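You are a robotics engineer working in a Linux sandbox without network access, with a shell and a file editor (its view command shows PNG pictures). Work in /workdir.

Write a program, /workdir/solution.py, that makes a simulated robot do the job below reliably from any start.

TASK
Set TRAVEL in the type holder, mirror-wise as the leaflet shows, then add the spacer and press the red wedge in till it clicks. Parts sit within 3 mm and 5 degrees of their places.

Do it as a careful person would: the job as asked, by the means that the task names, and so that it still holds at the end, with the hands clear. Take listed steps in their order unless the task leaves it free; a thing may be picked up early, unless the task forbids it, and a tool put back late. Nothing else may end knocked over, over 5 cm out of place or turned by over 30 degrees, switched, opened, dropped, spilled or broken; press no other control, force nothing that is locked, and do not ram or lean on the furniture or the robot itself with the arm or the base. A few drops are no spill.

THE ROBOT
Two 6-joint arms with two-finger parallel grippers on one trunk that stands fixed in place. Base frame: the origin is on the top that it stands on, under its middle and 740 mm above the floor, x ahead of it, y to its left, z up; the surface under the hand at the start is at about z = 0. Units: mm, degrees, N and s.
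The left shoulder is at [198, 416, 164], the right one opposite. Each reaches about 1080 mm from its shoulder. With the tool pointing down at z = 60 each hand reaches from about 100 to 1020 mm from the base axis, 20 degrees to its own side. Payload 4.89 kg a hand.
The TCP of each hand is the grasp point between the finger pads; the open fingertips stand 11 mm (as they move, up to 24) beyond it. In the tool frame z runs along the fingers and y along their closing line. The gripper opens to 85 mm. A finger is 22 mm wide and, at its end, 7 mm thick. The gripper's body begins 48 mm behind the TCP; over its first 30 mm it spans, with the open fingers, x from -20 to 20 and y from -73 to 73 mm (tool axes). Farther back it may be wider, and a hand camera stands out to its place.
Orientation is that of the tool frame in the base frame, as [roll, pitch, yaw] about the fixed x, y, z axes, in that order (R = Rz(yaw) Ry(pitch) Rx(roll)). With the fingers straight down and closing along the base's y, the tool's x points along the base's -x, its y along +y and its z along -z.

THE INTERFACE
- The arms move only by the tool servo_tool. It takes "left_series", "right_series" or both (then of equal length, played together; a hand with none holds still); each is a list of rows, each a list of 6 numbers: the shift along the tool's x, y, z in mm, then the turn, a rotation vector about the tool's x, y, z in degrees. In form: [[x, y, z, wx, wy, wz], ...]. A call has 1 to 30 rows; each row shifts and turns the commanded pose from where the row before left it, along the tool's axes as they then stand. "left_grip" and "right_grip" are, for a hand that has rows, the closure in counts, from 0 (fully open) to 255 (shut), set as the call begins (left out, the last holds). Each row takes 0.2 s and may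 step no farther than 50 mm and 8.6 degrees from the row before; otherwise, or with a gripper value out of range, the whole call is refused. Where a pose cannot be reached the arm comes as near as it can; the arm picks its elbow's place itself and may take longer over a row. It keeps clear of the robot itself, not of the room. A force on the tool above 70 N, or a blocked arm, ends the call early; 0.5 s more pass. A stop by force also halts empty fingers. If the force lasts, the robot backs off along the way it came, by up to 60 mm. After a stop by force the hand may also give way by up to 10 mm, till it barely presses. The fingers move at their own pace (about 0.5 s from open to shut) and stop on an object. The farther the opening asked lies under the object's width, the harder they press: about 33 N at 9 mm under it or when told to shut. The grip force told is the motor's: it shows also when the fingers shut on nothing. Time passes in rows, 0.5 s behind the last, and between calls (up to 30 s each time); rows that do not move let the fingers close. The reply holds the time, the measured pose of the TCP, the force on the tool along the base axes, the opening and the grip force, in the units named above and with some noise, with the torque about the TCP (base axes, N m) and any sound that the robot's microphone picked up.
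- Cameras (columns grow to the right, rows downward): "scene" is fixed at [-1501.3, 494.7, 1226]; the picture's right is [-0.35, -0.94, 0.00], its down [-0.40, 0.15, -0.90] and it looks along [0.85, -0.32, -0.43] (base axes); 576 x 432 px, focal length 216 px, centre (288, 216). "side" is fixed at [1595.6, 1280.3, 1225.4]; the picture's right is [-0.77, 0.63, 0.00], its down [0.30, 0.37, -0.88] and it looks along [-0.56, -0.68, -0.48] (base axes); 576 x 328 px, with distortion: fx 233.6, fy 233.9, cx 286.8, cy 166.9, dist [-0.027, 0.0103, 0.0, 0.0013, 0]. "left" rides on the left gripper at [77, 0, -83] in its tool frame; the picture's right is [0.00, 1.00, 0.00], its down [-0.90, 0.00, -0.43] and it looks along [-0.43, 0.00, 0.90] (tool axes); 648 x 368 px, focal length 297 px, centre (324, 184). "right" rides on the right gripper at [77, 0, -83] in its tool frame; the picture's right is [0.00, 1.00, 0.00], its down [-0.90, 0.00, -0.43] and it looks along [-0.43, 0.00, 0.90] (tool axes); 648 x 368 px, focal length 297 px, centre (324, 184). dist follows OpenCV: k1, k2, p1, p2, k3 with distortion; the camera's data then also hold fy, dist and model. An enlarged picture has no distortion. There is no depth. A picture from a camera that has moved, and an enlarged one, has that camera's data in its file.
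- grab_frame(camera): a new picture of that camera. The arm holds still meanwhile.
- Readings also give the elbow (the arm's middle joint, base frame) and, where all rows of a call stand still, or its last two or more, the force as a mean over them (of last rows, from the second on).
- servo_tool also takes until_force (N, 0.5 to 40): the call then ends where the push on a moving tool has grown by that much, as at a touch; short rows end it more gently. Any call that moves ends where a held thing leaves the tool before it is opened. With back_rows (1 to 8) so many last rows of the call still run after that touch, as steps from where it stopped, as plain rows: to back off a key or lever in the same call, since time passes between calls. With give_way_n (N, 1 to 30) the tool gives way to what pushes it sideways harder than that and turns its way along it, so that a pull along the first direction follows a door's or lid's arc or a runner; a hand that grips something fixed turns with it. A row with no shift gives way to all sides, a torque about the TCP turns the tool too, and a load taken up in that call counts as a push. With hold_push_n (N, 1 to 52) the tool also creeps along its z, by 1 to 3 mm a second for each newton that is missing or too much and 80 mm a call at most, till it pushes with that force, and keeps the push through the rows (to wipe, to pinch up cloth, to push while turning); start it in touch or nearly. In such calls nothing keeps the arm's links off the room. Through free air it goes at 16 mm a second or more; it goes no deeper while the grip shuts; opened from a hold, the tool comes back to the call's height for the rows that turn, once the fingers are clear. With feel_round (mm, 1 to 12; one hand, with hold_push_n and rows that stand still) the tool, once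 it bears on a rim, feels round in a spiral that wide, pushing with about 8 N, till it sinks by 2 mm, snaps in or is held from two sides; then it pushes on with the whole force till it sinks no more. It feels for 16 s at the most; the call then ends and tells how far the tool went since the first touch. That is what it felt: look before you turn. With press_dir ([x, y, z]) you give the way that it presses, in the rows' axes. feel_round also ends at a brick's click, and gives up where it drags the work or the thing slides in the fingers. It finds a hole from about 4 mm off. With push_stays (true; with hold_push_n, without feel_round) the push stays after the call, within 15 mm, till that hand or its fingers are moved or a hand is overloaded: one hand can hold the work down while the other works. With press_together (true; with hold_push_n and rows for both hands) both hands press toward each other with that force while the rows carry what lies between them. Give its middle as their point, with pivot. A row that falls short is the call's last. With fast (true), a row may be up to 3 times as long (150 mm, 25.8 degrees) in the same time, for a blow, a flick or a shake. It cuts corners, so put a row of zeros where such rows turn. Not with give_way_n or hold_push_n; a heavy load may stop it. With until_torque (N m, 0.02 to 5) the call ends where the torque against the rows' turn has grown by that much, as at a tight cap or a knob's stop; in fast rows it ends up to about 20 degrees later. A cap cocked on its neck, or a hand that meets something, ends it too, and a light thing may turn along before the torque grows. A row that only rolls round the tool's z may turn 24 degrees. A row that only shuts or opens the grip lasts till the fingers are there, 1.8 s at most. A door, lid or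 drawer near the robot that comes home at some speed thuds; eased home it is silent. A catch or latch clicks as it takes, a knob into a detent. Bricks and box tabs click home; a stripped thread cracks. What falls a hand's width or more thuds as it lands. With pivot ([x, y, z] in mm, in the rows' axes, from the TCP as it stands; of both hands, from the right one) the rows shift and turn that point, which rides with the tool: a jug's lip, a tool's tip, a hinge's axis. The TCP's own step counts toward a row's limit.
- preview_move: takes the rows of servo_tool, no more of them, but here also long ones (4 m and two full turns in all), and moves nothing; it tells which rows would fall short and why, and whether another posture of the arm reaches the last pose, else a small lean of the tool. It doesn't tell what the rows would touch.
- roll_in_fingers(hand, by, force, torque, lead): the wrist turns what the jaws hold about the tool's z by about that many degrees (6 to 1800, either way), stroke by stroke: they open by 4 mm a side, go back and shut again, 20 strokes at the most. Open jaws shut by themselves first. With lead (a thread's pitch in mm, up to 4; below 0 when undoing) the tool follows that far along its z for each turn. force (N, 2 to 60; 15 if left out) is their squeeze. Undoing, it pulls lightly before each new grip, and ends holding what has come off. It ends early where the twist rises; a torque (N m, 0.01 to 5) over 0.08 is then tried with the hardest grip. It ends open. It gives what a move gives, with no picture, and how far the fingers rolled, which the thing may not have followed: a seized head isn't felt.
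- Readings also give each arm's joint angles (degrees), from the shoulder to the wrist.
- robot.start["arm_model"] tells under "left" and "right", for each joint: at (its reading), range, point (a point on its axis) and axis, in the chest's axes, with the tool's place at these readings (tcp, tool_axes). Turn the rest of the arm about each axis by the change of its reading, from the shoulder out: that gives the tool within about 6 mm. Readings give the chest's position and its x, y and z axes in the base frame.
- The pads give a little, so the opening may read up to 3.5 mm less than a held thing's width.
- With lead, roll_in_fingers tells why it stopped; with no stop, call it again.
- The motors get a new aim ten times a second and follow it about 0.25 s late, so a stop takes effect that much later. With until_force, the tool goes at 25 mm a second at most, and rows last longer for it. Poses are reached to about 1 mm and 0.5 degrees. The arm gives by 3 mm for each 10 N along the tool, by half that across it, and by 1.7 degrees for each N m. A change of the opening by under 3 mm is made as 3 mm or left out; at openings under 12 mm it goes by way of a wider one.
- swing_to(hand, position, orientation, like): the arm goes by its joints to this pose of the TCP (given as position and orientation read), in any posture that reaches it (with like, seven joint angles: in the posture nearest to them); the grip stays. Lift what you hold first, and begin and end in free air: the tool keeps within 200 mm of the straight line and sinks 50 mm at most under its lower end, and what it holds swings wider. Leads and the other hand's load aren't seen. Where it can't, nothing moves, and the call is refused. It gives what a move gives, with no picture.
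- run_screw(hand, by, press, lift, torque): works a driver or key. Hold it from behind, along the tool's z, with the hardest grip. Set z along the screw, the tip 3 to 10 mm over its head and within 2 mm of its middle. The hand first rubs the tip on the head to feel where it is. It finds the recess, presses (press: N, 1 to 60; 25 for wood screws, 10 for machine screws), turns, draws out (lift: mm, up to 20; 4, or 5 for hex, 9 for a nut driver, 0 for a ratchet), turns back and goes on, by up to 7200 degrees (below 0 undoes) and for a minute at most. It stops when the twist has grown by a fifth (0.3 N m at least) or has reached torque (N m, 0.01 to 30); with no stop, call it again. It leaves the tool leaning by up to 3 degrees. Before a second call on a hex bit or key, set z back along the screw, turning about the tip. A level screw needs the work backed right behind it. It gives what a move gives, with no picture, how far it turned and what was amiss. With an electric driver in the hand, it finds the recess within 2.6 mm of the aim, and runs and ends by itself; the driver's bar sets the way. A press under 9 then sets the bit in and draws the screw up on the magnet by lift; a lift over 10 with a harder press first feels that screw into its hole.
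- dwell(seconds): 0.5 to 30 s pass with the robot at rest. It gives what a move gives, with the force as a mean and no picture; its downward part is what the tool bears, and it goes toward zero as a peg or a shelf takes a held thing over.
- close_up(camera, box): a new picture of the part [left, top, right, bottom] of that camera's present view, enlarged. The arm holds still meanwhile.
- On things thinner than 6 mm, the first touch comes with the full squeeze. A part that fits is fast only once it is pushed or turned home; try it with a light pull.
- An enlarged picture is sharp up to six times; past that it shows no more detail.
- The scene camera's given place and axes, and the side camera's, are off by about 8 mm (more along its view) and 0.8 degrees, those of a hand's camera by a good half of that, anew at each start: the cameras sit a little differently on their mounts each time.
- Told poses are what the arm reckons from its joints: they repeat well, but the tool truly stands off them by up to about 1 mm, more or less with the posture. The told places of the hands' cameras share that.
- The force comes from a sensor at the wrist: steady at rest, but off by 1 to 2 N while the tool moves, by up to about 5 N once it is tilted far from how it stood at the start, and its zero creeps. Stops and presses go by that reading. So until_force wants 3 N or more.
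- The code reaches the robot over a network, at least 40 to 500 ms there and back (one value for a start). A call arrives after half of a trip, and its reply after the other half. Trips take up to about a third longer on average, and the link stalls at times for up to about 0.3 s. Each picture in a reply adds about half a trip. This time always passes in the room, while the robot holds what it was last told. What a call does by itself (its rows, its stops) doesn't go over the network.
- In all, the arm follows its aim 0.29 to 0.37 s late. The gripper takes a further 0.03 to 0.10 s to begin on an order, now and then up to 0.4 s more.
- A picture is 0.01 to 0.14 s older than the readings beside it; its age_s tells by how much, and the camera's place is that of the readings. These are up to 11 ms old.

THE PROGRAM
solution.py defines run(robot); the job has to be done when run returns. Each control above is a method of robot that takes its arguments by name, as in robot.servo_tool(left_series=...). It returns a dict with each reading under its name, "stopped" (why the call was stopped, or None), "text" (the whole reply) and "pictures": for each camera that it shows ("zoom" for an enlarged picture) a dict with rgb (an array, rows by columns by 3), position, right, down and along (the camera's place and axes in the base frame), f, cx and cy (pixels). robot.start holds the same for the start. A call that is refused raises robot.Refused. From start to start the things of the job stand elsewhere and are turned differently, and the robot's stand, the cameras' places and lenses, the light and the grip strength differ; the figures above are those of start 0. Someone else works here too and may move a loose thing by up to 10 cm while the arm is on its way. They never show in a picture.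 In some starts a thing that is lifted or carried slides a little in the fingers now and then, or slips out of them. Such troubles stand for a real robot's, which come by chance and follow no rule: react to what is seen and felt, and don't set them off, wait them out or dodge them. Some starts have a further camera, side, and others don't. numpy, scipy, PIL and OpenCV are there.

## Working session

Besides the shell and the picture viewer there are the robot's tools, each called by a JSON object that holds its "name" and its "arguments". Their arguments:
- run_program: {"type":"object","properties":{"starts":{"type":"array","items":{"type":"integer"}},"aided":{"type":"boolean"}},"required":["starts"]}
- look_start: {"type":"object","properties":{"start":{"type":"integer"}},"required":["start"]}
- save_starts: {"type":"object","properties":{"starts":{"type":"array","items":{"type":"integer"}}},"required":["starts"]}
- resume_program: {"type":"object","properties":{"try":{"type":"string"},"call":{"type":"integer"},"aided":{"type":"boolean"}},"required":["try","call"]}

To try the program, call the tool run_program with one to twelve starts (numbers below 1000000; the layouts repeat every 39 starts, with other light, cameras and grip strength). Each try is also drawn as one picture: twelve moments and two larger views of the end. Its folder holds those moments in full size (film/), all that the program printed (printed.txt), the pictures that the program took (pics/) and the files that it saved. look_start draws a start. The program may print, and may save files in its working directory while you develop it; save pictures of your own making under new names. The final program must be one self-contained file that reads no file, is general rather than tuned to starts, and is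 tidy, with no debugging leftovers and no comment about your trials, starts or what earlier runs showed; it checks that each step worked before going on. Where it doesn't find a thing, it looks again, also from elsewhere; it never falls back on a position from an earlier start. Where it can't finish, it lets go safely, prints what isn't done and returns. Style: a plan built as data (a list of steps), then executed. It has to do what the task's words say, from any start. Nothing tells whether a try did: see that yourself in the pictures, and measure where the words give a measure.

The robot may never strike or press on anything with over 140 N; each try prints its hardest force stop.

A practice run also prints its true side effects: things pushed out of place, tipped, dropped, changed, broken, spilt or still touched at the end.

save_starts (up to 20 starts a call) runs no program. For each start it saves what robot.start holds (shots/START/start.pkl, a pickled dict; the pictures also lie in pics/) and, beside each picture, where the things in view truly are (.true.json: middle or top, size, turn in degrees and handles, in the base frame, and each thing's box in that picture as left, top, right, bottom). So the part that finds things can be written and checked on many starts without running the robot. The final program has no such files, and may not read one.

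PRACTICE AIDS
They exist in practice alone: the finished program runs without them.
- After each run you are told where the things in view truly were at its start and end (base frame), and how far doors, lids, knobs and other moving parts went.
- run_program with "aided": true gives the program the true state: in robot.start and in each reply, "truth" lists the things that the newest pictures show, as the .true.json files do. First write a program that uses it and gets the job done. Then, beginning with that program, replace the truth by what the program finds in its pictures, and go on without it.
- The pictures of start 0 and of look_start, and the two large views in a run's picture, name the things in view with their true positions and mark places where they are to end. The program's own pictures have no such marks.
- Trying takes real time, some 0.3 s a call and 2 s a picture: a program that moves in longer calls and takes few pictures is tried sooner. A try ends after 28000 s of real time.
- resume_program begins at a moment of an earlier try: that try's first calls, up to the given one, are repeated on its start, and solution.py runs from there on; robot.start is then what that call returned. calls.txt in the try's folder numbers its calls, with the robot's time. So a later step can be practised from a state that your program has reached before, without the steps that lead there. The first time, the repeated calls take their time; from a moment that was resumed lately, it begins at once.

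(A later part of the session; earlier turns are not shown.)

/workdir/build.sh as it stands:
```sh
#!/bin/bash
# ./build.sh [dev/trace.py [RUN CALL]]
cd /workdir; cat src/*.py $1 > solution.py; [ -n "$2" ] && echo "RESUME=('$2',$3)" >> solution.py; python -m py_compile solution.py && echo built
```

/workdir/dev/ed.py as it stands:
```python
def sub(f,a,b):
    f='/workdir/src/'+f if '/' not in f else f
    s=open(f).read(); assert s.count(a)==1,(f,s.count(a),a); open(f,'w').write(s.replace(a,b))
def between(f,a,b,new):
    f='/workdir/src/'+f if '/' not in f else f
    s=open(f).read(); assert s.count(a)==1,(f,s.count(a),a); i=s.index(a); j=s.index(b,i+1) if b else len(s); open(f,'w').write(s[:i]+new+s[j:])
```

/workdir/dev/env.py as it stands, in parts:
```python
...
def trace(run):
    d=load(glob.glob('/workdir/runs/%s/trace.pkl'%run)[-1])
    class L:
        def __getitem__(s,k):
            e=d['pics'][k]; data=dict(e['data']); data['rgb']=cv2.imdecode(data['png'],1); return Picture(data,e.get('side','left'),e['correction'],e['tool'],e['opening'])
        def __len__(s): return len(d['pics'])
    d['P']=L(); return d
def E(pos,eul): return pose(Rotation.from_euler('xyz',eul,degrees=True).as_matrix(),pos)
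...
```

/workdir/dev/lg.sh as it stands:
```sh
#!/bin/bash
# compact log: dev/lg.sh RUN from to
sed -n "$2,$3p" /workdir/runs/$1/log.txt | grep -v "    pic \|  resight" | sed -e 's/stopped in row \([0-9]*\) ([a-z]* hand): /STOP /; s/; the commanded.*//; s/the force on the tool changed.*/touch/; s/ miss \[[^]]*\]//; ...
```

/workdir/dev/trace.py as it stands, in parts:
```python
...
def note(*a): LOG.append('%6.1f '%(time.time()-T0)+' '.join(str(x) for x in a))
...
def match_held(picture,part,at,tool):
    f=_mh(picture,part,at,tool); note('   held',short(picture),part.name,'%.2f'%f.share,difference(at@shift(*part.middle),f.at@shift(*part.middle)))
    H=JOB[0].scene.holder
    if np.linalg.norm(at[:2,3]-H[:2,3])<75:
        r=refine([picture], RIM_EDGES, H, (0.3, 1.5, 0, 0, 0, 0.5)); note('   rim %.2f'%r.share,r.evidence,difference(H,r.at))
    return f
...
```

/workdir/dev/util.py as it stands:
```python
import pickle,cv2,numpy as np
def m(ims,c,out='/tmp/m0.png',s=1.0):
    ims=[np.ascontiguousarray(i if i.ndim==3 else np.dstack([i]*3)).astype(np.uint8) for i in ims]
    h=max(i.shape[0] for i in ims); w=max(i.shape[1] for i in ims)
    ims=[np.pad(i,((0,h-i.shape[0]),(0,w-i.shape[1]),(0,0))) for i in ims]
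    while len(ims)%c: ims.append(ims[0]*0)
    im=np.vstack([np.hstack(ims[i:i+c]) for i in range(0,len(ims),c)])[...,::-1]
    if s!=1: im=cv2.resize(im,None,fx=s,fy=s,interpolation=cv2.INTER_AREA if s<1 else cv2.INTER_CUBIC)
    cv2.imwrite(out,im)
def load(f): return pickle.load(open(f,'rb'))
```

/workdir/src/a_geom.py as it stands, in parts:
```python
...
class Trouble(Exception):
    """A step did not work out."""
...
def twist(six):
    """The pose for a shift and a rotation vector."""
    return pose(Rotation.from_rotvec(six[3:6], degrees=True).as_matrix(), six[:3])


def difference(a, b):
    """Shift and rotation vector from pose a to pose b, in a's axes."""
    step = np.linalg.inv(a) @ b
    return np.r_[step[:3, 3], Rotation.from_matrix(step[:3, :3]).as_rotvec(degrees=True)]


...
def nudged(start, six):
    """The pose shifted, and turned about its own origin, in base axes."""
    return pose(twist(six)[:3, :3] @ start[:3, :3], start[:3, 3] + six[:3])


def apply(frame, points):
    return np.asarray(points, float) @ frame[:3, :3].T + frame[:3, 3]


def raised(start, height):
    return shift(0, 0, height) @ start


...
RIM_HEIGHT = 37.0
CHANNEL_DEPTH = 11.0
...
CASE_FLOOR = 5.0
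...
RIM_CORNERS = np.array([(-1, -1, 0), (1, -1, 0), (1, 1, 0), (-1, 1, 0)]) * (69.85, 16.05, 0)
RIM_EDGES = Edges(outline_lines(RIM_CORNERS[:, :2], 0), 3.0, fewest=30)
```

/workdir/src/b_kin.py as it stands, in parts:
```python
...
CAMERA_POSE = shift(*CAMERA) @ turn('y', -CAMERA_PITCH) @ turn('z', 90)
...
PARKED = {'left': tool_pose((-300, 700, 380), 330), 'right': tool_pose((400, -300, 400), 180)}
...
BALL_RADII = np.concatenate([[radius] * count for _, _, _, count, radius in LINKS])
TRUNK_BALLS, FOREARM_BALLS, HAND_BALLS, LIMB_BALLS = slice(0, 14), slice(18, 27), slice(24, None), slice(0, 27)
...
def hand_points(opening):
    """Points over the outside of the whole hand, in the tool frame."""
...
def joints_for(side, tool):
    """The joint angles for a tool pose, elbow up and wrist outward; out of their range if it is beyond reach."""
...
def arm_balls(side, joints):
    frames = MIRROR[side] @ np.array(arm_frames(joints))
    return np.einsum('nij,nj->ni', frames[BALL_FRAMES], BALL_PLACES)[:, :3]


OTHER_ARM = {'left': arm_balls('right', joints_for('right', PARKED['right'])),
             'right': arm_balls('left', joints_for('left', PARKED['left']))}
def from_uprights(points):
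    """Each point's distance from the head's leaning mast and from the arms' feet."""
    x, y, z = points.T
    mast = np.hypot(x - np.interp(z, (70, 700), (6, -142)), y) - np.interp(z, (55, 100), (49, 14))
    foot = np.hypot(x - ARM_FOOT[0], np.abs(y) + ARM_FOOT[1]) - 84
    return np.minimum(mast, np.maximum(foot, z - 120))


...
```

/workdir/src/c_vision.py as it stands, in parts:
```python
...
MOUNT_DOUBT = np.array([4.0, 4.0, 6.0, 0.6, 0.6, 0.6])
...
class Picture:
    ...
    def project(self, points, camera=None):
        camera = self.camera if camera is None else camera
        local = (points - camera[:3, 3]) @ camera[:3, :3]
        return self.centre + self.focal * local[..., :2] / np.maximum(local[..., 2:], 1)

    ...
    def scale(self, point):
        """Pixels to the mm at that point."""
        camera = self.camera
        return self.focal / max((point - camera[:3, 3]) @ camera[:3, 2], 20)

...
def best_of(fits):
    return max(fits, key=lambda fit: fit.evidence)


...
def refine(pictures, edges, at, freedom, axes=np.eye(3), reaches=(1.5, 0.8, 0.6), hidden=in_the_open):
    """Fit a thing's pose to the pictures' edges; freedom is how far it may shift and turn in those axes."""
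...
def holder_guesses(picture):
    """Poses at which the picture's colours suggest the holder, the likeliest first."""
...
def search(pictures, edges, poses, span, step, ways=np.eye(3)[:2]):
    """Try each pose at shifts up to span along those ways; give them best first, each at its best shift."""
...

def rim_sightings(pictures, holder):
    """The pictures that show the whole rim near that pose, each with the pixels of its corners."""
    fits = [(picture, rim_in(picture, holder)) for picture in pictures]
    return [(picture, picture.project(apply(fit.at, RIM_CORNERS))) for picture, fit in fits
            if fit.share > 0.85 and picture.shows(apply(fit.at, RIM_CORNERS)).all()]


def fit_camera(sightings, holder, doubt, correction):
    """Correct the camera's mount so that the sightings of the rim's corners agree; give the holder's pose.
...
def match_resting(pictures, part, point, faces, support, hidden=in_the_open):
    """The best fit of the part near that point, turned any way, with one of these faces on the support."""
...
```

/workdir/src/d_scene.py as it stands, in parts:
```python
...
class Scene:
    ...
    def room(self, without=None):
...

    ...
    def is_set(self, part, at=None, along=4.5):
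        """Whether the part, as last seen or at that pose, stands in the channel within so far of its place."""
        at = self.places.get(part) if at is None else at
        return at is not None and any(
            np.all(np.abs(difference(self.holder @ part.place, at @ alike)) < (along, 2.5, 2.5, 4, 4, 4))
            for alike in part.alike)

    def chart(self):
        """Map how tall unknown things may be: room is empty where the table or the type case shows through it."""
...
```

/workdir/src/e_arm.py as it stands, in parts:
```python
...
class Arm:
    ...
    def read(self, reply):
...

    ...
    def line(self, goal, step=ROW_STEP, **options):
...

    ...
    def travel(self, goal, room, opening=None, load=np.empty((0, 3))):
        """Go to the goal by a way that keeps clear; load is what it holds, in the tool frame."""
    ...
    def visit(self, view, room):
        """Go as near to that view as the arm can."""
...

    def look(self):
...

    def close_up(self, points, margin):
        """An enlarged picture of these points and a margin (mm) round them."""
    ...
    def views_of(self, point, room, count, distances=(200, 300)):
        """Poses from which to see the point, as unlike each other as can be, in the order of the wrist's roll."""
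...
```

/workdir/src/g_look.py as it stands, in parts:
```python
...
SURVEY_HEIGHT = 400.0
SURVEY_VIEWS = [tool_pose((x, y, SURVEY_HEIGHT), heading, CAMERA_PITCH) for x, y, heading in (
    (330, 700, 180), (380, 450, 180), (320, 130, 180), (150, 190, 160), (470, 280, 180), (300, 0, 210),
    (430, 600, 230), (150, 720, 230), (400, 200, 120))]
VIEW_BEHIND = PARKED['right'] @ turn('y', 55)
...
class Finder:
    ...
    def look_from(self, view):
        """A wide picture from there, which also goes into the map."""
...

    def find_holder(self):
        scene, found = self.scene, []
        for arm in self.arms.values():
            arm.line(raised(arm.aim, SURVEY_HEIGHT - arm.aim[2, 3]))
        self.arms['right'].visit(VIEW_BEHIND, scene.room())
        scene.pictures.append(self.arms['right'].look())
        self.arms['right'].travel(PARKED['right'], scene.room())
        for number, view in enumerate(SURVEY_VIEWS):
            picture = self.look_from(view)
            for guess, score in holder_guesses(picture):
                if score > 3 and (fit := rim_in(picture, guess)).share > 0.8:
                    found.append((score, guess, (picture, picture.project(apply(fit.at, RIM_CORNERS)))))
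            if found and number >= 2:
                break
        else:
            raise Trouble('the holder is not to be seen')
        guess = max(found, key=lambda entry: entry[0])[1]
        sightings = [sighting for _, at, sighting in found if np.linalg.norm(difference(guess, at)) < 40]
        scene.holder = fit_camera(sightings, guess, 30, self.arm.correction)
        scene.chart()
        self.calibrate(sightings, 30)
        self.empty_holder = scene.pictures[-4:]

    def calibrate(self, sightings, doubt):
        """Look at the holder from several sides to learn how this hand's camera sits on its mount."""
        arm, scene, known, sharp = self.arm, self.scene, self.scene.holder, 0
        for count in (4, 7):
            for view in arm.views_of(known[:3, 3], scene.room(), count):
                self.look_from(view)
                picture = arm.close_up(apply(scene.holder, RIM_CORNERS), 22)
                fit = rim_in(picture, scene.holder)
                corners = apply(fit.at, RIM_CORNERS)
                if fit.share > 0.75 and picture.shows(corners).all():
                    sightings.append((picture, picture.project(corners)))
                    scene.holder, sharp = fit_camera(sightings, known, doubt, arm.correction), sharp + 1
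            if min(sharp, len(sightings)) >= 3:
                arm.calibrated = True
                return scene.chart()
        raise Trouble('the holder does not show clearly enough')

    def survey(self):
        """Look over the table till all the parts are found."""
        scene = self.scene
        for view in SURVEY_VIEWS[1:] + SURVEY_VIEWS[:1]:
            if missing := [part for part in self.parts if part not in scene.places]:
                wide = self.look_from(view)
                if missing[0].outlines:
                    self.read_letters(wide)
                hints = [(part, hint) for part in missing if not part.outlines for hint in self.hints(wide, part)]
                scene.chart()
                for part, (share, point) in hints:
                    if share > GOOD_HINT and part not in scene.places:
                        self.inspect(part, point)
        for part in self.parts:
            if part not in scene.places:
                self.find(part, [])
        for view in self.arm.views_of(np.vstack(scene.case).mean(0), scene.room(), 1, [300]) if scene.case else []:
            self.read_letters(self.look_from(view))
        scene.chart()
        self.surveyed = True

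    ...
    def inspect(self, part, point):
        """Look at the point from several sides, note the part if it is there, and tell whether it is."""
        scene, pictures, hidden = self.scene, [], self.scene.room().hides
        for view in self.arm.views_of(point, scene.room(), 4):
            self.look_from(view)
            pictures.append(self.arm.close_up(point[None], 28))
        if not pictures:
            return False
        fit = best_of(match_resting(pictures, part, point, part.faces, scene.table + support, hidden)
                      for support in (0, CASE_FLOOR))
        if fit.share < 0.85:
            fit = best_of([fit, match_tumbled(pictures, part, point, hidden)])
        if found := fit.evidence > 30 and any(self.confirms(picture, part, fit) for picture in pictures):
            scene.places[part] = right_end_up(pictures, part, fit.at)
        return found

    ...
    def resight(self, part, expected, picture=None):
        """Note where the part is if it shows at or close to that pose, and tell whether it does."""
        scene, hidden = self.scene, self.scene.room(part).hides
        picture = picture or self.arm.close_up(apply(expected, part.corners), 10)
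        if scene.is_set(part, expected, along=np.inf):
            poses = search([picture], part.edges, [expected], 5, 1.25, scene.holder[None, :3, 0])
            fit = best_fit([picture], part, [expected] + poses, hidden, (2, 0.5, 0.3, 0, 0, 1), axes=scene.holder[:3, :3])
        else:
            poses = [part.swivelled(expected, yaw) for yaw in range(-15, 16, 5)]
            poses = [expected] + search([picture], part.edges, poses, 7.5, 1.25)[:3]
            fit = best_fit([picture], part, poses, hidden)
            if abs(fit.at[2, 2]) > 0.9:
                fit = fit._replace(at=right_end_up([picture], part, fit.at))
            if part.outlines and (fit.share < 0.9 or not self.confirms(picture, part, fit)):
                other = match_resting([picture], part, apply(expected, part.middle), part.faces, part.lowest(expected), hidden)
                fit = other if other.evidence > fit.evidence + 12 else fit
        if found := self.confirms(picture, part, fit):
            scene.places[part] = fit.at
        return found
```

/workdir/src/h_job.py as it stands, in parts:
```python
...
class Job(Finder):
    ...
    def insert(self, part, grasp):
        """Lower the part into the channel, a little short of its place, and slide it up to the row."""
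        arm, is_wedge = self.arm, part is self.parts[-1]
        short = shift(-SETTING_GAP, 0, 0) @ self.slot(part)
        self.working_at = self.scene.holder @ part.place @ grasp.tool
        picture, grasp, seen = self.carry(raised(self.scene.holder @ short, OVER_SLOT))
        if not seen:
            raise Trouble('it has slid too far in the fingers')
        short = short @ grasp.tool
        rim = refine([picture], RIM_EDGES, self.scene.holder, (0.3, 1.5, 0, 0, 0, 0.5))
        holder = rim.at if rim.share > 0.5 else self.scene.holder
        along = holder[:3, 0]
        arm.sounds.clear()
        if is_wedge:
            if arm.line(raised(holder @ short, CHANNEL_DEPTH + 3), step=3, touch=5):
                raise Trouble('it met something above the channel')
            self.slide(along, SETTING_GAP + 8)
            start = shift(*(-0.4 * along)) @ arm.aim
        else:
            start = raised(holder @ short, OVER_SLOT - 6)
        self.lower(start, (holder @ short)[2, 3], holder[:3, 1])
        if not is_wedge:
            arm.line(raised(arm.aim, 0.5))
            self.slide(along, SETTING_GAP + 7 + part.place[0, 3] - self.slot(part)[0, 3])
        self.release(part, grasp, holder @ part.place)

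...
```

```bash
cd /workdir && cat > /tmp/t.py <<'E'
exec(open('/workdir/dev/env.py').read())
import json
d=trace('031_start20'); H=d['holder']
P=[d['P'][k] for k in (2,3,5,7,9,11)]
s=rim_sightings(P,H)
for p,px in s: print(p.focal,p.centre,p.told[:3,3],difference(p.tool@CAMERA_POSE,p.told), d['pics'][2]['data'].keys())
def fit(free):
    def res(v):
        Hh=nudged(H,np.r_[v[6:9],0,0,v[9]]); out=[]
        for p,px in s:
            c=apply(Hh,RIM_CORNERS*(1+v[11]*free[1],1+v[12]*free[1],1)); q=p.project(c,p.told@twist(v[:6])); q=p.centre+(q-p.centre)*(1+v[10]*free[0])
            out.append((q-px).ravel()/(1+.2*p.scale(H[:3,3])))
        return np.r_[np.ravel(out)*2,v[:6]/MOUNT_DOUBT*free[3],(Hh[2,3]-37)/(30 if free[2] else .3),v[10:]]
    r=least_squares(res,np.zeros(13)); print(free,r.x.round(3),'cost %.1f'%r.cost); print((r.fun[:48].reshape(6,8)/2).round(1))
for f in ((0,0,0,1),(0,0,0,0.01),(1,0,0,1),(0,0,1,1)): fit(f)
E
python /tmp/t.py; ls runs/031_start20 runs/031_start20/pics | head -30
```

```text
297.1 [323.5 183.5] [346.2 449.3 508.3] [-0.13 -0.21 -0.22  0.17 -0.09 -0.06] dict_keys(['position', 'right', 'down', 'along', 'f', 'cx', 'cy', 'age_s', 'png'])
297.1 [323.5 183.5] [285.9 129.9 508.2] [-0.26 -0.02  0.02  0.26 -0.05 -0.09] dict_keys(['position', 'right', 'down', 'along', 'f', 'cx', 'cy', 'age_s', 'png'])
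462.5 [341.9 210.3] [350.3 155.9 217.1] [-0.01  0.46 -0.15 -0.01  0.11 -0.04] dict_keys(['position', 'right', 'down', 'along', 'f', 'cx', 'cy', 'age_s', 'png'])
792.7 [305.2 210.3] [263.9 354.3 261.5] [-0.15  0.6  -0.23  0.06 -0.03 -0.06] dict_keys(['position', 'right', 'down', 'along', 'f', 'cx', 'cy', 'age_s', 'png'])
792.7 [347.6 203.9] [ 63.7 155.5 261.7] [-0.07 -0.14 -0.45  0.16 -0.06 -0.03] dict_keys(['position', 'right', 'down', 'along', 'f', 'cx', 'cy', 'age_s', 'png'])
807.6 [261.5 188.1] [263.9 -44.1 260.8] [ 0.3   0.54 -0.16  0.16  0.07  0.02] dict_keys(['position', 'right', 'down', 'along', 'f', 'cx', 'cy', 'age_s', 'png'])
(0, 0, 0, 1) [-3.08 -7.13  2.85  0.14  0.36  0.3   0.67  0.44  0.18 -0.39  0.    0.    0.  ] cost 67.4
[[-0.1  0.1  0.4  0.3  0.8  0.2  0.2 -0.2]
 [ 0.3 -0.2  0.8  0.2  0.9  0.1  0.4 -0.3]
 [ 1.   0.4  0.8 -0.3  0.9  0.1  0.8  0.5]
 [-0.4 -1.3 -1.3 -1.5 -1.3 -1.7 -0.8 -1.4]
 [-0.1  1.6 -0.3  1.5 -0.5  1.5 -0.2  1.6]
 [-0.6  0.1  0.3 -0.9  0.9 -0.6 -0.5  0.4]]
(0, 0, 0, 0.01) [-3.1  -7.2   2.88  0.13  0.36  0.3   0.67  0.45  0.16 -0.39  0.    0.    0.  ] cost 65.1
[[-0.1  0.1  0.4  0.3  0.8  0.2  0.2 -0.2]
 [ 0.3 -0.2  0.8  0.2  0.9  0.   0.4 -0.3]
 [ 1.   0.4  0.8 -0.3  0.9  0.1  0.8  0.6]
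 [-0.3 -1.3 -1.3 -1.5 -1.3 -1.7 -0.8 -1.4]
 [-0.1  1.6 -0.3  1.5 -0.5  1.5 -0.2  1.6]
 [-0.6  0.   0.3 -0.9  0.9 -0.6 -0.6  0.4]]
(1, 0, 0, 1) [-3.   -7.11  2.54  0.14  0.34  0.3   0.67  0.44  0.18 -0.39  0.    0.    0.  ] cost 67.4
[[-0.1  0.1  0.4  0.3  0.8  0.1  0.2 -0.2]
 [ 0.3 -0.2  0.8  0.2  0.9  0.   0.4 -0.3]
 [ 1.1  0.3  0.8 -0.3  0.8  0.   0.8  0.6]
 [-0.4 -1.3 -1.3 -1.5 -1.3 -1.7 -0.8 -1.4]
 [-0.1  1.7 -0.3  1.5 -0.5  1.5 -0.2  1.6]
 [-0.6  0.1  0.3 -0.9  0.9 -0.6 -0.6  0.4]]
(0, 0, 1, 1) [-2.98 -6.62  2.24  0.16  0.34  0.36  0.64  0.44  0.88 -0.45  0.    0.    0.  ] cost 66.1
[[-0.1  0.1  0.4  0.3  0.8  0.1  0.2 -0.2]
 [ 0.3 -0.4  0.8 -0.   0.9 -0.2  0.4 -0.5]
 [ 1.   0.2  0.8 -0.4  0.9 -0.1  0.7  0.3]
 [-0.4 -1.2 -1.3 -1.4 -1.4 -1.6 -0.9 -1.3]
 [-0.1  1.7 -0.3  1.5 -0.4  1.5 -0.2  1.6]
 [-0.5  0.2  0.3 -0.9  1.  -0.5 -0.5  0.5]]
runs/031_start20:
calls.txt
film
film.png
log.txt
pics
printed.txt
solution.py
trace.pkl

runs/031_start20/pics:
000_left.json
000_left.png
000_right.json
000_right.png
000_scene.json
000_scene.png
000_side.json
000_side.png
005_right.json
005_right.png
009_left.json
009_left.png
011_left.json
011_left.png
014_left.json
014_left.png
018_left.json
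018_left.png
019_zoom.json
```

```bash
cd /workdir && python - <<'E'
import sys; sys.path.insert(0,'dev')
from ed import *
between('g_look.py','    def find_holder(','    def survey(','''    def find_holder(self):
        scene, found = self.scene, []
        for arm in self.arms.values():
            arm.line(raised(arm.aim, SURVEY_HEIGHT - arm.aim[2, 3]))
        self.arms['right'].visit(VIEW_BEHIND, scene.room())
        scene.pictures.append(self.arms['right'].look())
        self.arms['right'].travel(PARKED['right'], scene.room())
        for number, view in enumerate(SURVEY_VIEWS):
            picture = self.look_from(view)
            found += [(score, guess, sighting) for guess, score in holder_guesses(picture) if score > 3
                      for sighting in rim_sightings([picture], guess)]
            if found and number >= 2:
                break
        else:
            raise Trouble('the holder is not to be seen')
        guess = max(found, key=lambda entry: entry[0])[1]
        sightings = [sighting for _, at, sighting in found if np.linalg.norm(difference(guess, at)) < 40]
        scene.holder = fit_camera(sightings, guess, 30, self.arm.correction)
        scene.chart()
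        self.calibrate(sightings, 30)
        self.empty_holder = scene.pictures[-4:]

    def calibrate(self, distant, doubt):
        """Look at the holder from several sides to learn how this hand's camera sits on its mount."""
        def adjust():
            sightings = distant + rim_sightings(pictures, scene.holder)
            if sightings:
                scene.holder = fit_camera(sightings, known, doubt, arm.correction)
            return sum(picture in pictures for picture, _ in sightings)

        arm, scene, known, pictures = self.arm, self.scene, self.scene.holder, []
        for count in (4, 7):
            for view in arm.views_of(known[:3, 3], scene.room(), count):
                self.look_from(view)
                pictures.append(arm.close_up(apply(scene.holder, RIM_CORNERS), 22))
                adjust()
            if adjust() >= 3:
                arm.calibrated = True
                return scene.chart()
        raise Trouble('the holder does not show clearly enough')

''')
sub('g_look.py','''        fit = best_of(match_resting(pictures, part, point, part.faces, scene.table + support, hidden)
                      for support in (0, CASE_FLOOR))
''','''        on_holder = point[2] > scene.table + RIM_HEIGHT - 5
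        fit = best_of(match_resting(pictures, part, point, part.faces, scene.table + support, hidden)
                      for support in ((RIM_HEIGHT - CHANNEL_DEPTH, RIM_HEIGHT) if on_holder else (0, CASE_FLOOR)))
''')
sub('g_look.py','''            poses = search([picture], part.edges, [expected], 5, 1.25, scene.holder[None, :3, 0])
''','''            poses = search([picture], part.edges, [expected], 5, 1.25, scene.holder[:3, :2].T * [[1], [0.4]])
''')
sub('h_job.py','''        rim = refine([picture], RIM_EDGES, self.scene.holder, (0.3, 1.5, 0, 0, 0, 0.5))
        holder = rim.at if rim.share > 0.5 else self.scene.holder
''','''        holder = rim_beside(picture, self.scene.holder)
''')
sub('c_vision.py','''def rim_sightings(''','''def rim_beside(picture, holder):
    """The holder's pose, put right sideways by what this picture shows of the rim."""
    at = search([picture], RIM_EDGES, [holder], 4, 1, holder[None, :3, 1])[0]
    fit = refine([picture], RIM_EDGES, at, (0.1, 1.5, 0, 0, 0, 0.5), holder[:3, :3])
    return fit.at if fit.share > 0.4 and fit.found > 15 else holder


def rim_sightings(''')
sub('dev/trace.py',"r=refine([picture], RIM_EDGES, H, (0.3, 1.5, 0, 0, 0, 0.5)); note('   rim %.2f'%r.share,r.evidence,difference(H,r.at))","note('   rim',difference(H,rim_beside(picture,H)))")
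E
cat > /tmp/t.py <<'E'
exec(open('/workdir/dev/env.py').read())
import re
for f in sorted(glob.glob('/workdir/runs/03[01]_*/log.txt')+glob.glob('/workdir/runs/028_*/log.txt')):
    run=f.split('/')[-2]; t=open(f).read(); d=trace(run); out=[]
    for k,s,v in re.findall(r'held pic(\d+) .*\n.*   rim ([\d.]+) -?\d+ \[([^\]]*)\]',t):
        p=d['P'][int(k)]; H=d['holder']
        at = search([p], RIM_EDGES, [H], 4, 1, H[None, :3, 1])[0]
        fit = refine([p], RIM_EDGES, at, (0.1, 1.5, 0, 0, 0, 0.5), H[:3, :3])
        out.append('%.1f>%.1f(%.0f,%d)'%(float(v.split()[1]),difference(H,fit.at)[1],10*fit.share,fit.found))
    print(run,' '.join(out))
E
python /tmp/t.py
```

```text
028_start1 -0.0>-0.0(6,29) 0.2>0.2(6,26) 0.2>0.2(9,45) 0.0>0.1(8,43) 0.1>0.1(8,46) 0.1>0.1(7,42) -0.0>-0.0(7,46) -0.2>-0.2(10,57)
028_start19 0.0>0.1(6,26) -0.0>-0.0(6,31) -0.0>-0.0(7,36) 0.1>0.1(6,34) 0.1>0.1(9,57) 0.0>0.0(8,54) -0.0>-0.0(4,40) 0.1>0.3(10,39)
028_start23 -0.1>0.6(7,68) 0.1>0.7(6,30) 0.4>1.1(6,27) 0.0>0.0(8,40) -0.0>-0.0(7,39) 0.5>0.7(7,50) 0.1>0.1(8,80) -0.1>-0.2(7,41)
028_start24 -0.4>-0.6(5,19) -0.3>-0.4(9,40) 0.2>0.3(5,27) -0.3>-0.3(9,49) 0.1>0.1(6,34) -0.1>-0.0(6,34) 0.1>0.1(9,18) 0.1>0.2(10,38) 0.0>0.0(10,28)
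028_start27 0.3>0.5(6,27) -0.3>-0.4(9,61) 0.4>0.5(8,40) -0.2>-0.3(7,42) 0.2>0.3(8,45) -0.2>-0.2(7,45) 0.0>-4.0(0,0) 0.0>0.1(1,2)
028_start35 -0.2>-0.2(6,27) -0.2>-0.2(7,35) -0.3>-0.3(10,50) -0.3>-0.4(8,45) -0.1>-0.1(7,40) -0.2>-0.2(8,51) -0.1>-0.1(9,86) -0.1>-0.2(7,39)
030_start11 -0.4>-0.4(6,26) 0.4>0.3(6,40) -0.2>-0.2(9,46) -0.3>-0.3(9,48) 0.2>0.2(9,49) 0.0>-0.0(6,37) -0.3>-0.3(10,63) -0.0>-0.0(10,59)
030_start12 0.1>0.2(10,66) -0.1>-0.1(5,24) -0.1>-0.1(9,47) -0.2>-0.1(7,38) 0.2>0.2(10,53) -0.0>0.0(7,48) 0.2>0.3(10,54) 0.1>0.1(10,59)
030_start14 0.1>0.0(6,26) 0.2>0.2(6,27) 0.2>0.3(9,47) 0.1>0.1(9,50) 0.6>0.6(7,43) 0.2>0.2(8,49) 0.3>0.3(6,33) -0.0>0.0(7,67)
030_start15 -0.2>-0.2(6,26) -0.3>-0.4(6,27) -0.2>-0.3(9,46) -0.1>-0.1(8,43) -0.3>-0.3(7,41) -0.3>-0.4(8,48) -0.4>-0.4(8,74) -0.2>-0.3(10,47)
030_start16 0.0>-0.5(5,49) -0.3>-0.9(7,33) -0.5>-1.0(9,47) -0.2>-0.7(9,54) -0.4>-0.9(7,40) -0.3>-0.8(7,50) -0.2>-0.2(9,57) -0.2>-0.3(9,54)
030_start6 0.1>0.4(6,28) 0.1>0.3(6,28) -0.1>0.1(7,37) 0.1>0.3(8,42) 0.1>0.3(7,39) 0.1>0.2(7,45) 0.1>0.3(5,53) 0.0>0.0(5,26)
030_start8 0.5>0.5(6,26) 0.5>0.5(6,26) 0.5>0.5(9,46) 0.4>0.5(9,51) 0.5>0.5(8,50) 0.5>0.5(8,48) 0.5>0.6(10,65) 0.4>0.4(10,55)
030_start9 0.2>-0.9(6,30) 0.1>-1.0(6,31) 0.2>-0.9(7,36) 0.3>-0.7(6,32) 0.2>-0.8(6,39) 0.3>-0.7(8,56) -0.0>-1.5(9,69) -1.0>-1.3(9,63)
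031_start17 -0.3>-0.3(9,84) -0.1>-0.1(6,30) -0.0>-0.0(10,50) -0.2>-0.2(10,56) 0.2>0.2(9,50) 0.0>0.0(9,52) -0.0>-0.0(10,72) -0.2>-0.2(10,64)
031_start18 -0.0>0.2(6,26) -0.1>0.2(6,27) -0.2>0.0(9,46) -0.3>-0.2(9,48) -0.1>-0.0(7,38) -0.2>-0.0(7,47) -0.2>0.0(8,74) -0.6>-0.9(5,26)
031_start20 -1.3>-1.4(5,26) -1.4>-1.4(4,21) -1.1>-1.4(8,40) -0.8>-1.2(6,34) -1.2>-1.5(5,31)
031_start21 -0.2>-0.3(10,96) 0.4>0.4(6,28) 0.2>0.3(8,43) -0.3>-0.4(8,49) 0.3>0.3(7,41) 0.2>0.3(6,38) 0.2>0.2(8,77) -0.1>-0.2(10,40)
031_start22 0.0>-0.6(7,36) -0.0>-0.7(8,36) -0.0>-0.7(9,47) -0.1>-0.8(7,37) -0.1>-0.8(9,52) 0.1>-0.6(10,34) -0.2>-0.2(10,62) -0.1>-0.1(10,54)
031_start25 0.1>-0.1(6,27) 0.2>0.2(6,40) 0.2>0.2(6,27) 0.6>0.7(6,39) 0.8>1.1(7,47) -0.2>-0.1(6,44) 1.0>1.1(6,60) 0.0>-4.0(0,0)
031_start26 -0.1>-0.5(6,26) -0.1>-0.5(5,24) -0.2>-0.6(5,22) 0.1>0.1(8,44) 0.0>0.0(7,40) -0.0>-0.0(7,46) 0.1>0.1(10,61) -0.2>-0.2(10,55)
031_start28 -0.0>-0.0(6,26) 0.1>0.1(6,30) 0.1>0.1(9,45) -0.1>-0.1(9,48) 0.1>0.1(7,43) 0.1>0.1(6,41) 0.1>0.1(10,64) 0.1>0.1(10,58)
031_start29 0.3>0.0(6,26) 0.1>0.1(7,32) 0.1>0.1(9,45) 0.2>0.3(8,41) 0.0>0.0(7,42) -0.2>-0.2(9,61) 0.0>0.0(9,86) 0.1>0.2(7,40)
031_start30 -0.1>0.8(6,26) -0.1>0.7(7,32) -0.0>0.6(8,40) -0.2>0.3(9,49) -0.2>0.4(7,42) -0.1>0.5(7,45) 0.2>0.3(6,60) 0.2>0.2(9,59)
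031_start31 -0.1>-0.1(6,26) 0.0>-0.0(6,29) 0.0>0.0(9,46) -0.1>-0.1(9,48) -0.0>-0.1(8,45) -0.0>0.1(5,31) 0.1>0.1(7,46) 0.0>0.1(10,54)
031_start33 -0.1>-0.2(6,27) -0.0>-0.0(7,34) -0.1>-0.1(9,45) 0.0>0.0(9,48) 0.3>0.3(7,39) 0.1>0.2(8,49) -0.0>-0.0(8,76) 0.0>-0.0(9,42)
```

```bash
cd /workdir && python - <<'E'
import sys; sys.path.insert(0,'dev')
from ed import *
sub('d_scene.py','(along, 2.5, 2.5, 4, 4, 4)','(along, 3, 2.5, 4, 4, 4)')
E
cat dev/tr.sh; dev/tr.sh 031_start22 "cannot get there" 9 4; echo; dev/tr.sh 031_start25 "cannot get there" 9 3; echo;  dev/tr.sh 031_start29 "cannot get there" 9 3
```

```text
#!/bin/bash
# dev/tr.sh RUN PATTERN before after : log round a trouble
for n in $(grep -n "TROUBLE.*$2" /workdir/runs/$1/log.txt | cut -d: -f1); do /workdir/dev/lg.sh $1 $((n-$3)) $((n+$4)); echo ----; done
 216.3 send left 6 -> [236.5 570.1 93.2][-180 9.8 123.3] F [-0.5 1.2 -1.4] w 16.8 
 216.3 insert V G([-7.1 0 38.1][180 10 180] w17 c10)
 218.6 send left 11 -> [275.8 370.6 100.6][179.8 10.2 93.3] F [0.1 1.1 -0.8] w 16.8 slot [-24.49 6.99 36.27] 
 219.5 send left 1 -> [282 399.1 98.4][-179.6 10 97.3] F [0 0.1 -0.8] w 16.8 
 220.7 send left 4 -> [275.1 367 99.5][-179.7 9.8 92.8] F [0.4 1.3 -0.4] w 16.8 slot [-21.14 5.88 35.12] 
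 221.5 send left 1 -> [281.8 399.2 98.6][-179.9 9.9 97.2] F [-0.6 0.5 -0.5] w 16.8 
 222.7 send left 4 -> [275.9 372.1 99.5][179.6 10.1 93.5] F [-0.1 1.3 -0.5] w 16.8 slot [-26.07 7.25 35.16] 
 223.8 send left 1 -> [282.1 398.4 99.2][-179.7 9.8 97 ] F [0 0.7 -0.7] w 16.8 
 224.9 send left 4 -> [273.2 359.5 100.2][-179.6 9.9 91.8] F [0 1.7 -0.8] w 16.8 slot [-13.57 3.78 35.84] 
 224.9 TROUBLE set the V the arm cannot get there
 224.9 STEP recover call 137
 224.9 recover 
 225.8 send left 1 -> [273.1 359.8 109.8][-179.6 9.9 91.8] F [-0.2 0.7 -0.7] w 16.8 
 225.8 put_down V G([-7.1 0 38.1][180 10 180] w17 c10) [400 380 0.2][0 0 -56.7]
----

 133.9 send left 6 -> [161.4 634.6 93.5][179.8 -9.9 -75 ] F [-0.2 -0.3 -0.4] w 16.8 
 133.9 insert T G([-7.3 0 38.1][180 -10 0] w17 c10)
 136.8 send left 14 -> [274.2 369.1 100.5][180 -9.9 -89 ] F [-0.2 -0.3 -0.6] w 16.8 slot [-21.9 4.68 35.92] 
 138.0 send left 1 -> [281.4 403.3 100.2][-179.8 -9.3 -87.6] F [-0.1 -0.9 -0.4] w 16.8 
 139.2 send left 4 -> [274 365.4 100.6][180 -9.9 -89 ] F [-0.2 -0.3 -0.3] w 16.8 slot [-18.2 4.48 36.02] 
 140.2 send left 2 -> [281.6 402.7 100.1][-179.8 -9.2 -88.1] F [-0.1 -1.1 -0.8] w 16.8 
 141.4 send left 4 -> [273.5 364.3 100.4][-179.8 -10 -89.5] F [0.2 0 -0.2] w 16.8 slot [-17.04 4.05 35.83] 
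 142.3 send left 2 -> [281.7 402.4 100.1][-179.8 -9 -87.6] F [0.2 -0.5 -0.8] w 16.8 
 143.5 send left 4 -> [273.6 362.2 100.4][180 -9.7 -89.2] F [0.5 -0.1 -0.5] w 16.8 slot [-15.14 4.04 35.79] 
 143.5 TROUBLE set the T the arm cannot get there
 143.5 STEP recover call 86
 143.5 recover 
 144.3 send left 1 -> [273.4 362 109.9][180 -9.7 -89.2] F [0.2 -0.5 -0.6] w 16.8 
----
 171.6 insert T G([-7.3 0 38.1][180 10 180] w17 c10)
 177.2 send left 30 -> [282.2 343.8 98.3][-174.7 3.8 122.4] F [0.3 -0.9 -0.2] w 16.8 slot [0.74 11.19 33.33] 
 179.5 send left 8 -> [271.3 349.4 100.5][-179 9.7 94.3] F [0.4 -0.6 -0.4] w 16.8 slot [-2.31 1.49 35.9 ] 
 180.2 send left 1 -> [273 348.7 99.4][-177.8 8.5 99.4] F [0.3 -0.4 0 ] w 16.8 slot [-2.28 2.89 34.68] 
 181.4 send left 5 -> [270.8 350.2 100.1][-178.8 9.5 94.4] F [0.4 -0.7 -0.4] w 16.8 slot [-3.23 0.85 35.48] 
 182.1 send left 1 -> [271.6 349.1 99.8][-178.6 9 96.1] F [0.3 -0.3 -0.2] w 16.8 slot [-2.44 1.69 35.12] 
 183.2 send left 4 -> [271.2 349.1 100.3][-179.2 9.2 94.5] F [0.1 -0.3 -0.2] w 16.8 slot [-2.35 1.52 35.64] 
 183.9 send left 1 -> [271.4 349 100 ][-178.6 9.1 96 ] F [-0.1 -0.5 0 ] w 16.8 slot [-2.28 1.49 35.33] 
 186.9 send left 14 -> [269.7 350.8 115.5][180 10 89.9] F [0.2 -0.5 0.2] w 16.8 
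 186.9 TROUBLE set the T the arm cannot get there
 186.9 STEP recover call 110
 186.9 recover 
 187.8 send left 1 -> [269.8 350.6 115.7][-179.9 10 89.9] F [0.3 -0.3 0 ] w 16.8 
----

 154.8 insert R G([-6.8 0 38.2][180 10 180] w17 c10)
 160.5 send left 30 -> [285.7 393.4 98.3][-175.8 5.9 121.2] F [0.6 0 -0.7] w 16.6 
 162.3 send left 6 -> [274.6 373.2 99.1][-178.5 9.2 98.7] F [0.8 -0.1 -0.8] w 16.6 slot [-11.82 4.16 35.41] 
 163.4 send left 1 -> [276.5 376.3 100 ][-178.3 8.5 102.4] F [0.6 -0.4 -0.3] w 16.6 slot [-15.36 6.23 36.24] 
 164.6 send left 5 -> [274.2 372.4 99.4][-178.4 9.3 98.3] F [0.4 -0.4 -0.2] w 16.6 slot [-10.94 3.66 35.72] 
 165.4 send left 1 -> [276.2 376.1 100.2][-178.2 8.5 102 ] F [0.5 -0.7 -0.7] w 16.6 slot [-15.14 5.82 36.44] 
 166.6 send left 4 -> [274.1 372.2 100 ][-178.7 8.7 98.1] F [0.8 -0.1 -0.5] w 16.6 slot [-11.17 3.68 36.26] 
 167.4 send left 1 -> [276.5 376.7 99.6][-178 8.9 102 ] F [0.7 -0.6 -0.1] w 16.6 slot [-15.46 6.04 35.89] 
 169.4 send left 6 -> [270.3 365.5 119.3][179.9 10.2 89.9] F [0.7 -0.5 -0.2] w 16.6 
 169.4 TROUBLE set the R the arm cannot get there
 169.4 STEP recover call 94
 169.4 recover 
 170.4 send left 1 -> [270.3 365.4 119.3][179.9 10.2 89.9] F [0.5 -0.3 0.2] w 16.6 
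----
```

```bash
cd /workdir && dev/tr.sh 031_start30 "no longer in its place" 28 40
```

```text
 353.0 send right 3 -> [189.3 295.2 67.6][-179.9 -0.1 89.1] F [0.6 -0.4 0.7] w 23.7 
 354.2 send right 7 {'uf': 5} -> [189.3 295 37.1][-179.9 -0.1 89.1] F [0.1 -0.1 -0.2] w 23.7 
 355.0 send right 1 open 5.0 -> [189.3 295 37.3][-179.9 -0.1 89.1] F [0.1 -0.2 0.5] w 16.8 
 356.6 send right 6 -> [189.1 295 87.2][179.8 0.3 89.1] F [0.2 -0.7 -1 ] w 16.8 
 356.6 insert wedge G([-4.8 0 37.2][180 0 180] w17 c0)
 358.6 send right 8 -> [320.3 350.8 99.7][-179.9 0 89.1] F [-0.1 -0.3 -0.5] w 16.8 slot [-2.32 0.01 36.62] 
 359.2 held pic74 wedge 0.91 [0.06 1.01 0.03 0 -0.85 0 ]
 359.2 rim 0.95 60 [-0.31 0.18 0 0 0 -0.11]
 361.2 send right 8 {'uf': 5} -> [319.7 352.3 77.1][-179.9 -0.1 89.1] F [0.6 -0.4 -0.3] w 16.8 slot [-3.88 0.4 14.01] 
 362.9 send right 6 {'uf': 4} -> [319.4 349 77.1][-179.9 -0.2 89.1] F [0.5 0.8 -1.3] w 16.8 slot [-0.64 0.14 14 ] STOP touch
 364.4 send right 2 -> [319.4 349.1 77.1][-179.9 -0.2 89.1] F [0.6 0.7 -1.2] w 16.8 slot [-0.74 0.14 14 ] 
 366.9 send right 6 {'uf': 5} -> [319.9 349.9 64.4][-179.9 -0.1 89.1] F [0.5 0 0.6] w 16.8 slot [-1.48 0.63 1.31] STOP touch
 366.9 release wedge G([-4.8 -1 37.2][180 0 180] w17 c0) [320.4 344 25.9][0 0 -90.9]
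 367.9 send right 1 open 24.0 -> [319.4 348.7 64.5][-179.9 -0.1 89.1] F [0.2 -0.6 0.1] w 23.7 slot [-0.27 0.15 1.41] 
 368.8 send right 4 -> [319.1 349 114.3][-179.9 -0.1 89.1] F [0.3 -0.7 -1.3] w 23.7 
 369.5 confirms pic75 wedge Fit([320.5 344.2 26 ][0 0 -91] 1.00 40) True [-0.49 0.4 0.05 0 0 -0.22]
 369.5 STEP press the wedge in till it clicks call 226
 369.5 press wedge
 373.9 send right 30 open 0 -> [320 345.8 119.8][-179.9 0.1 -100.3] F [0.1 -0.8 -1 ] w 0.0 
 376.9 send right 18 open 0 -> [320.1 344.1 122.8][179.9 0.1 0.2] F [-0.2 -0.6 -0.6] w 0.0 
 377.6 confirms pic76 wedge Fit([320.4 342.6 26 ][0 0 -91] 0.53 3) False [1.13 0.28 0.09 0 0 -0.25]
 377.6 lose wedge [320.53 344.21 25.95]
 377.6 TROUBLE press the wedge in till it clicks the wedge is no longer in its place
 377.6 STEP recover call 229
 377.6 recover 
 378.3 send right 1 -> [320.1 344.1 122.8][179.9 0.1 0.2] F [-0.2 -0.7 -1 ] w 0.0 
 378.3 STEP set the wedge call 230
 378.3 advance wedge
 378.3 find wedge [[320.53 344.21 9.9 ]]
 379.4 send right 4 -> [373.3 343.8 198 ][-179.9 0 -0.3] F [0.2 -0.2 -0.3] w 0.0 
 380.2 send right 1 open 85.0 -> [373.3 343.9 197.9][180 0 -0.3] F [0.1 0.4 0 ] w 85.2 
 381.0 hints pic77 wedge -> []
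 384.4 send right 29 open 85.0 -> [232 292.7 176.2][-179.9 16 -149.9] F [0.3 0.4 -0.3] w 85.2 
 385.1 hints pic78 wedge -> []
 388.4 send right 28 -> [399.9 -300.2 400.2][-180 0.1 -179.9] F [0.3 -0.2 -0.7] w 85.2 
 392.0 send left 30 -> [278.8 722 291.5][179.8 -0.4 169.2] F [0.6 -0.5 -0.5] w 24.1 
 395.3 send left 28 -> [333.1 298.2 132.1][179.9 0.2 30.3] F [0.9 -0.2 0.1] w 23.7 
 396.0 send left 1 open 85.0 -> [333.1 298.2 132.2][179.8 0.2 30.3] F [0.6 -0.3 0.4] w 85.2 
 399.8 send left 30 open 85.0 -> [354 310.8 228.6][179.6 -25.5 -149.8] F [0 0 -1] w 85.2 
 400.3 send left 1 open 85.0 -> [353.6 309.5 228.5][179.7 -25.5 -149.9] F [0.3 0 -0.7] w 85.2 
 402.2 send left 9 open 85.0 -> [236.1 242.4 203.4][-179.4 15.7 -149.9] F [0.8 0.3 -0.2] w 85.2 
 404.9 send left 17 open 85.0 -> [375.6 203.8 202.9][-179.7 15.8 -59.9] F [-0.5 0.5 -0.8] w 85.2 
 406.0 new_things [[pic4,pic79],[pic6,pic80],[pic8,pic81],[pic10,pic82]] -> [[378.35 398.51 58.4 ]
 [320.1 341.78 48.4 ]
 [355.85 398.81 75.9 ]]
 406.0 inspect wedge [378.35 398.51 58.4 ]
 409.4 send left 30 open 85.0 -> [358.6 416.7 217.8][-170.2 -5.2 -178.8] F [0.7 -0.7 -0.4] w 85.2 
 411.4 send left 16 open 85.0 -> [327.4 487.7 224.9][-179.9 16 119.9] F [0.8 -0.8 -0.1] w 85.2 
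 414.8 send left 20 open 85.0 -> [412 398.7 250.2][179.9 -25.6 179.9] F [-0.7 0.7 -0.3] w 85.2 
 417.7 send left 16 open 85.0 -> [327 310.2 224.3][179.9 16 -120 ] F [0.5 0.3 -0.3] w 85.2 
 421.9 send left 30 open 85.0 -> [388.5 398.4 156 ][180 0.1 0.1] F [0.4 -0.6 -0.1] w 85.2 
----
```

```bash
cd /workdir && cat > /tmp/t.py <<'E'
exec(open('/workdir/dev/env.py').read())
def parts(side,tool,op=17):
    j=joints_for(side,tool); balls=arm_balls(side,j); hand=apply(tool,hand_points(op)); radii=BALL_RADII
    own = cdist(balls[HAND_BALLS], balls[TRUNK_BALLS]) - radii[HAND_BALLS, None] - radii[TRUNK_BALLS]
    other = cdist(balls, OTHER_ARM[side]) - radii[:, None] - radii
    h = [cdist(hand, arm[TRUNK_BALLS]) - (radii[TRUNK_BALLS] - 6) for arm in (balls, OTHER_ARM[side])]
    forearm = from_uprights(balls[FOREARM_BALLS]) - radii[FOREARM_BALLS]
    i=np.unravel_index(own.argmin(),own.shape)
    print(tool[:3,3],j.round(0),'own %.1f'%own.min(),(i[0]+24,i[1]),'other %.0f'%other.min(),'hand %.1f %.1f'%(h[0].min(),h[1].min()),'fa %.0f up %.0f'%(forearm.min(),from_uprights(hand).min()))
for p,e in [([275.8,370.6,100.6],[179.8,10.2,93.3]),([273.2,359.5,100.2],[-179.6,9.9,91.8]),([282,399.1,98.4],[-179.6,10,97.3]),([270,346,100],[180,10,90]),
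 ([274.2,369.1,100.5],[180,-9.9,-89]),([273.6,362.2,100.4],[180,-9.7,-89.2]),([270,347,100],[180,-10,-90]),
 ([271.3,349.4,100.5],[-179,9.7,94.3]),([269.7,350.8,115.5],[180,10,89.9]),([274.6,373.2,99.1],[-178.5,9.2,98.7]),([270.3,365.5,119.3],[179.9,10.2,89.9]),([270.3,365.5,99.3],[179.9,10.2,89.9])]:
    parts('left',E(p,e))
E
python /tmp/t.py; grep -n "insert\|next_move\|TROUBLE" runs/031_start22/log.txt | cut -c1-200; sed -n '130,137p' runs/031_start22/calls.txt | cut -c1-300; ls dev
```

```text
[275.8 370.6 100.6] [ -37.  -47.  153.  100.   81. -124.] own 15.4 (np.int64(31), np.int64(6)) other 289 hand 16.1 551.4 fa 157 up 67
[273.2 359.5 100.2] [ -34.  -47.  153.  100.   82. -122.] own 17.5 (np.int64(31), np.int64(6)) other 303 hand 17.5 540.0 fa 157 up 67
[282.  399.1  98.4] [ -43.  -45.  152.  101.   82. -126.] own 21.8 (np.int64(31), np.int64(6)) other 279 hand 23.9 580.3 fa 157 up 71
[270. 346. 100.] [ -30.  -47.  153.  100.   81. -121.] own 16.2 (np.int64(31), np.int64(6)) other 315 hand 15.4 526.3 fa 156 up 67
[274.2 369.1 100.5] [-36. -47. 153. 100.  82.  54.] own 16.3 (np.int64(31), np.int64(6)) other 293 hand 18.0 502.6 fa 158 up 67
[273.6 362.2 100.4] [-34. -47. 153. 100.  82.  56.] own 17.2 (np.int64(31), np.int64(6)) other 300 hand 18.0 495.6 fa 157 up 67
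[270. 347. 100.] [-31. -47. 153. 100.  81.  59.] own 15.9 (np.int64(31), np.int64(6)) other 313 hand 15.2 480.4 fa 156 up 67
[271.3 349.4 100.5] [ -31.  -47.  153.  101.   82. -117.] own 18.6 (np.int64(31), np.int64(6)) other 314 hand 16.7 529.8 fa 157 up 68
[269.7 350.8 115.5] [ -32.  -49.  151.   97.   82. -122.] own 18.7 (np.int64(31), np.int64(6)) other 307 hand 18.6 531.6 fa 172 up 69
[274.6 373.2  99.1] [ -36.  -46.  153.  101.   83. -118.] own 18.1 (np.int64(31), np.int64(6)) other 294 hand 16.9 553.1 fa 157 up 66
[270.3 365.5 119.3] [ -36.  -49.  150.   95.   82. -127.] own 16.8 (np.int64(31), np.int64(6)) other 287 hand 18.3 546.3 fa 177 up 70
[270.3 365.5  99.3] [ -36.  -48.  153.   99.   82. -127.] own 11.1 (np.int64(31), np.int64(6)) other 290 hand 13.4 545.2 fa 157 up 63
170: 117.1    next_move  -> [left,[216.5 599.6   5.2][  0.    0.  -57.3],G([-7.3  0.  38.1][180.  10. 180.] w17 c10),None]
182: 130.4 insert T G([-7.3  0.  38.1][180.  10. 180.] w17 c10)
199: 142.6    next_move  -> [left,[321.1 517.2   5.3][  0.    0.  122.9],G([-3.5  0.  37.2][180.   0. 180.] w17 c0),None]
211: 153.1 insert R G([-3.5  0.  37.2][180.   0. 180.] w17 c0)
233: 175.7    next_move  -> [left,[288.5 646.3   5.2][  0.    0.  123.1],G([-3.2  0.  37.2][180.   0. 180.] w17 c0),None]
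245: 187.9 insert A G([-3.2  0.  37.2][180.   0. 180.] w17 c0)
263: 208.1    next_move  -> [left,[239.3 564.4   5.2][  0.    0.  -56.9],G([-7.1  0.  38.1][180.  10. 180.] w17 c10),None]
273: 216.3 insert V G([-7.1  0.  38.1][180.  10. 180.] w17 c10)
281: 224.9 TROUBLE set the V the arm cannot get there
310: 238.3    next_move  -> [left,[400.  380.    0.2][  0.    0.  -56.7],G([ 0.  -5.  32.2][180.   0. -90.] w16 c5),[380.  240.    0.2][0. 0. 0.]]
336: 259.5    next_move  -> [left,[380.  240.    0.2][0. 0. 0.],G([-3.8  0.  37.2][180.   0. 180.] w17 c0),None]
348: 268.1 insert V G([-3.8  0.  37.2][180.   0. 180.] w17 c0)
350: 270.9 TROUBLE set the V stopped in row 14 (left hand): the held thing left the tool; the commanded pose is now the measured one
393: 304.4    next_move  -> [left,[323.3 310.1  -0.2][  0.   0. -49.],G([ 0.   0.  32.2][180.   0.   0.] w17 c0),[380.  240.    0.2][ 0.  0. 90.]]
420: 323.9    next_move  -> [left,[380.  240.    0.2][ 0.  0. 90.],G([-3.8  0.  37.2][180.   0. 180.] w17 c0),None]
432: 334.7 insert V G([-3.8  0.  37.2][180.   0. 180.] w17 c0)
450: 351.6    next_move  -> [left,[311.3 611.1   5.2][  0.    0.  -56.9],G([-1.8  0.  38.2][180. -10. 180.] w17 c10),None]
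461: 358.9 insert E G([-1.8  0.  38.2][180. -10. 180.] w17 c10)
478: 371.3    next_move  -> [left,[252.5 622.8   5.3][ 0.   0.  32.8],G([-2.1  0.  38.2][180. -10. 180.] w17 c10),None]
489: 379.4 insert L G([-2.1  0.  38.2][180. -10. 180.] w17 c10)
506: 394.1    next_move  -> [right,[206.  232.9   0.5][ 0.   0.  10.6],G([-5.5  0.  37.2][180.   0. 180.] w17 c0),None]
569: 430.2 insert spacer G([-5.5  0.  37.2][180.   0. 180.] w17 c0)
606: 454.7    next_move  -> [right,[226.2 141.5   2.3][  0.  -77.1 124. ],G([22.1  0.  16.1][180.   77.1   0. ] w17 c0),[149.3 285.4   1.8][  0.  -77.1  30. ]]
632: 480.5    next_move  -> [right,[149.3 285.4   1.8][  0.  -77.1  30. ],G([20.7  0.  26.3][180.  -53.5 180. ] w17 c54),[380.  240.    0.2][  0.   0. 120.]]
658: 504.4    next_move  -> [right,[380.  240.    0.2][  0.   0. 120.],G([-4.8  0.  37.2][180.   0. 180.] w17 c0),None]
668: 510.9 insert wedge G([-4.8  0.  37.2][180.   0. 180.] w17 c0)
130 256.0 s servo_tool
131 258.7 s servo_tool
132 259.6 s servo_tool
133 260.9 s servo_tool
134 261.8 s servo_tool
135 263.1 s servo_tool
136 264.0 s servo_tool
137 265.3 s servo_tool
arm0.py
cal1.pkl
cal10.pkl
cal13.pkl
cal19.pkl
cal23.pkl
cal24.pkl
cal27.pkl
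cal3.pkl
cal35.pkl
cal7.pkl
confirms.pkl
ed.py
env.py
explore1.py
explore2.py
explore3.py
explore4.py
explore5.py
explore6.py
explore7.py
fit_mast.py
fit_reach.py
fit_reach2.py
fit_reach3.py
fit_self.py
fit_self2.py
gather1.py
glyphs.pkl
lg.sh
lib.py
look1.py
lq.pkl
m1.py
m2.py
m3.py
m4.py
m5.py
m6.py
meas.py
mkset.py
mont.py
phys1.py
phys2.py
phys3.py
phys4.py
probe2.py
probe3.py
probe4.py
reach.pkl
self.pkl
show.py
t_cal.py
t_chart.py
t_held.py
t_held2.py
t_held3.py
t_holder.py
t_inspect.py
t_kin.py
t_leg.py
t_map.py
t_match.py
t_match2.py
t_plan.py
t_reach.py
t_resight.py
t_spots.py
tr.sh
trace.py
util.py
x32.pkl
x32b.pkl
```

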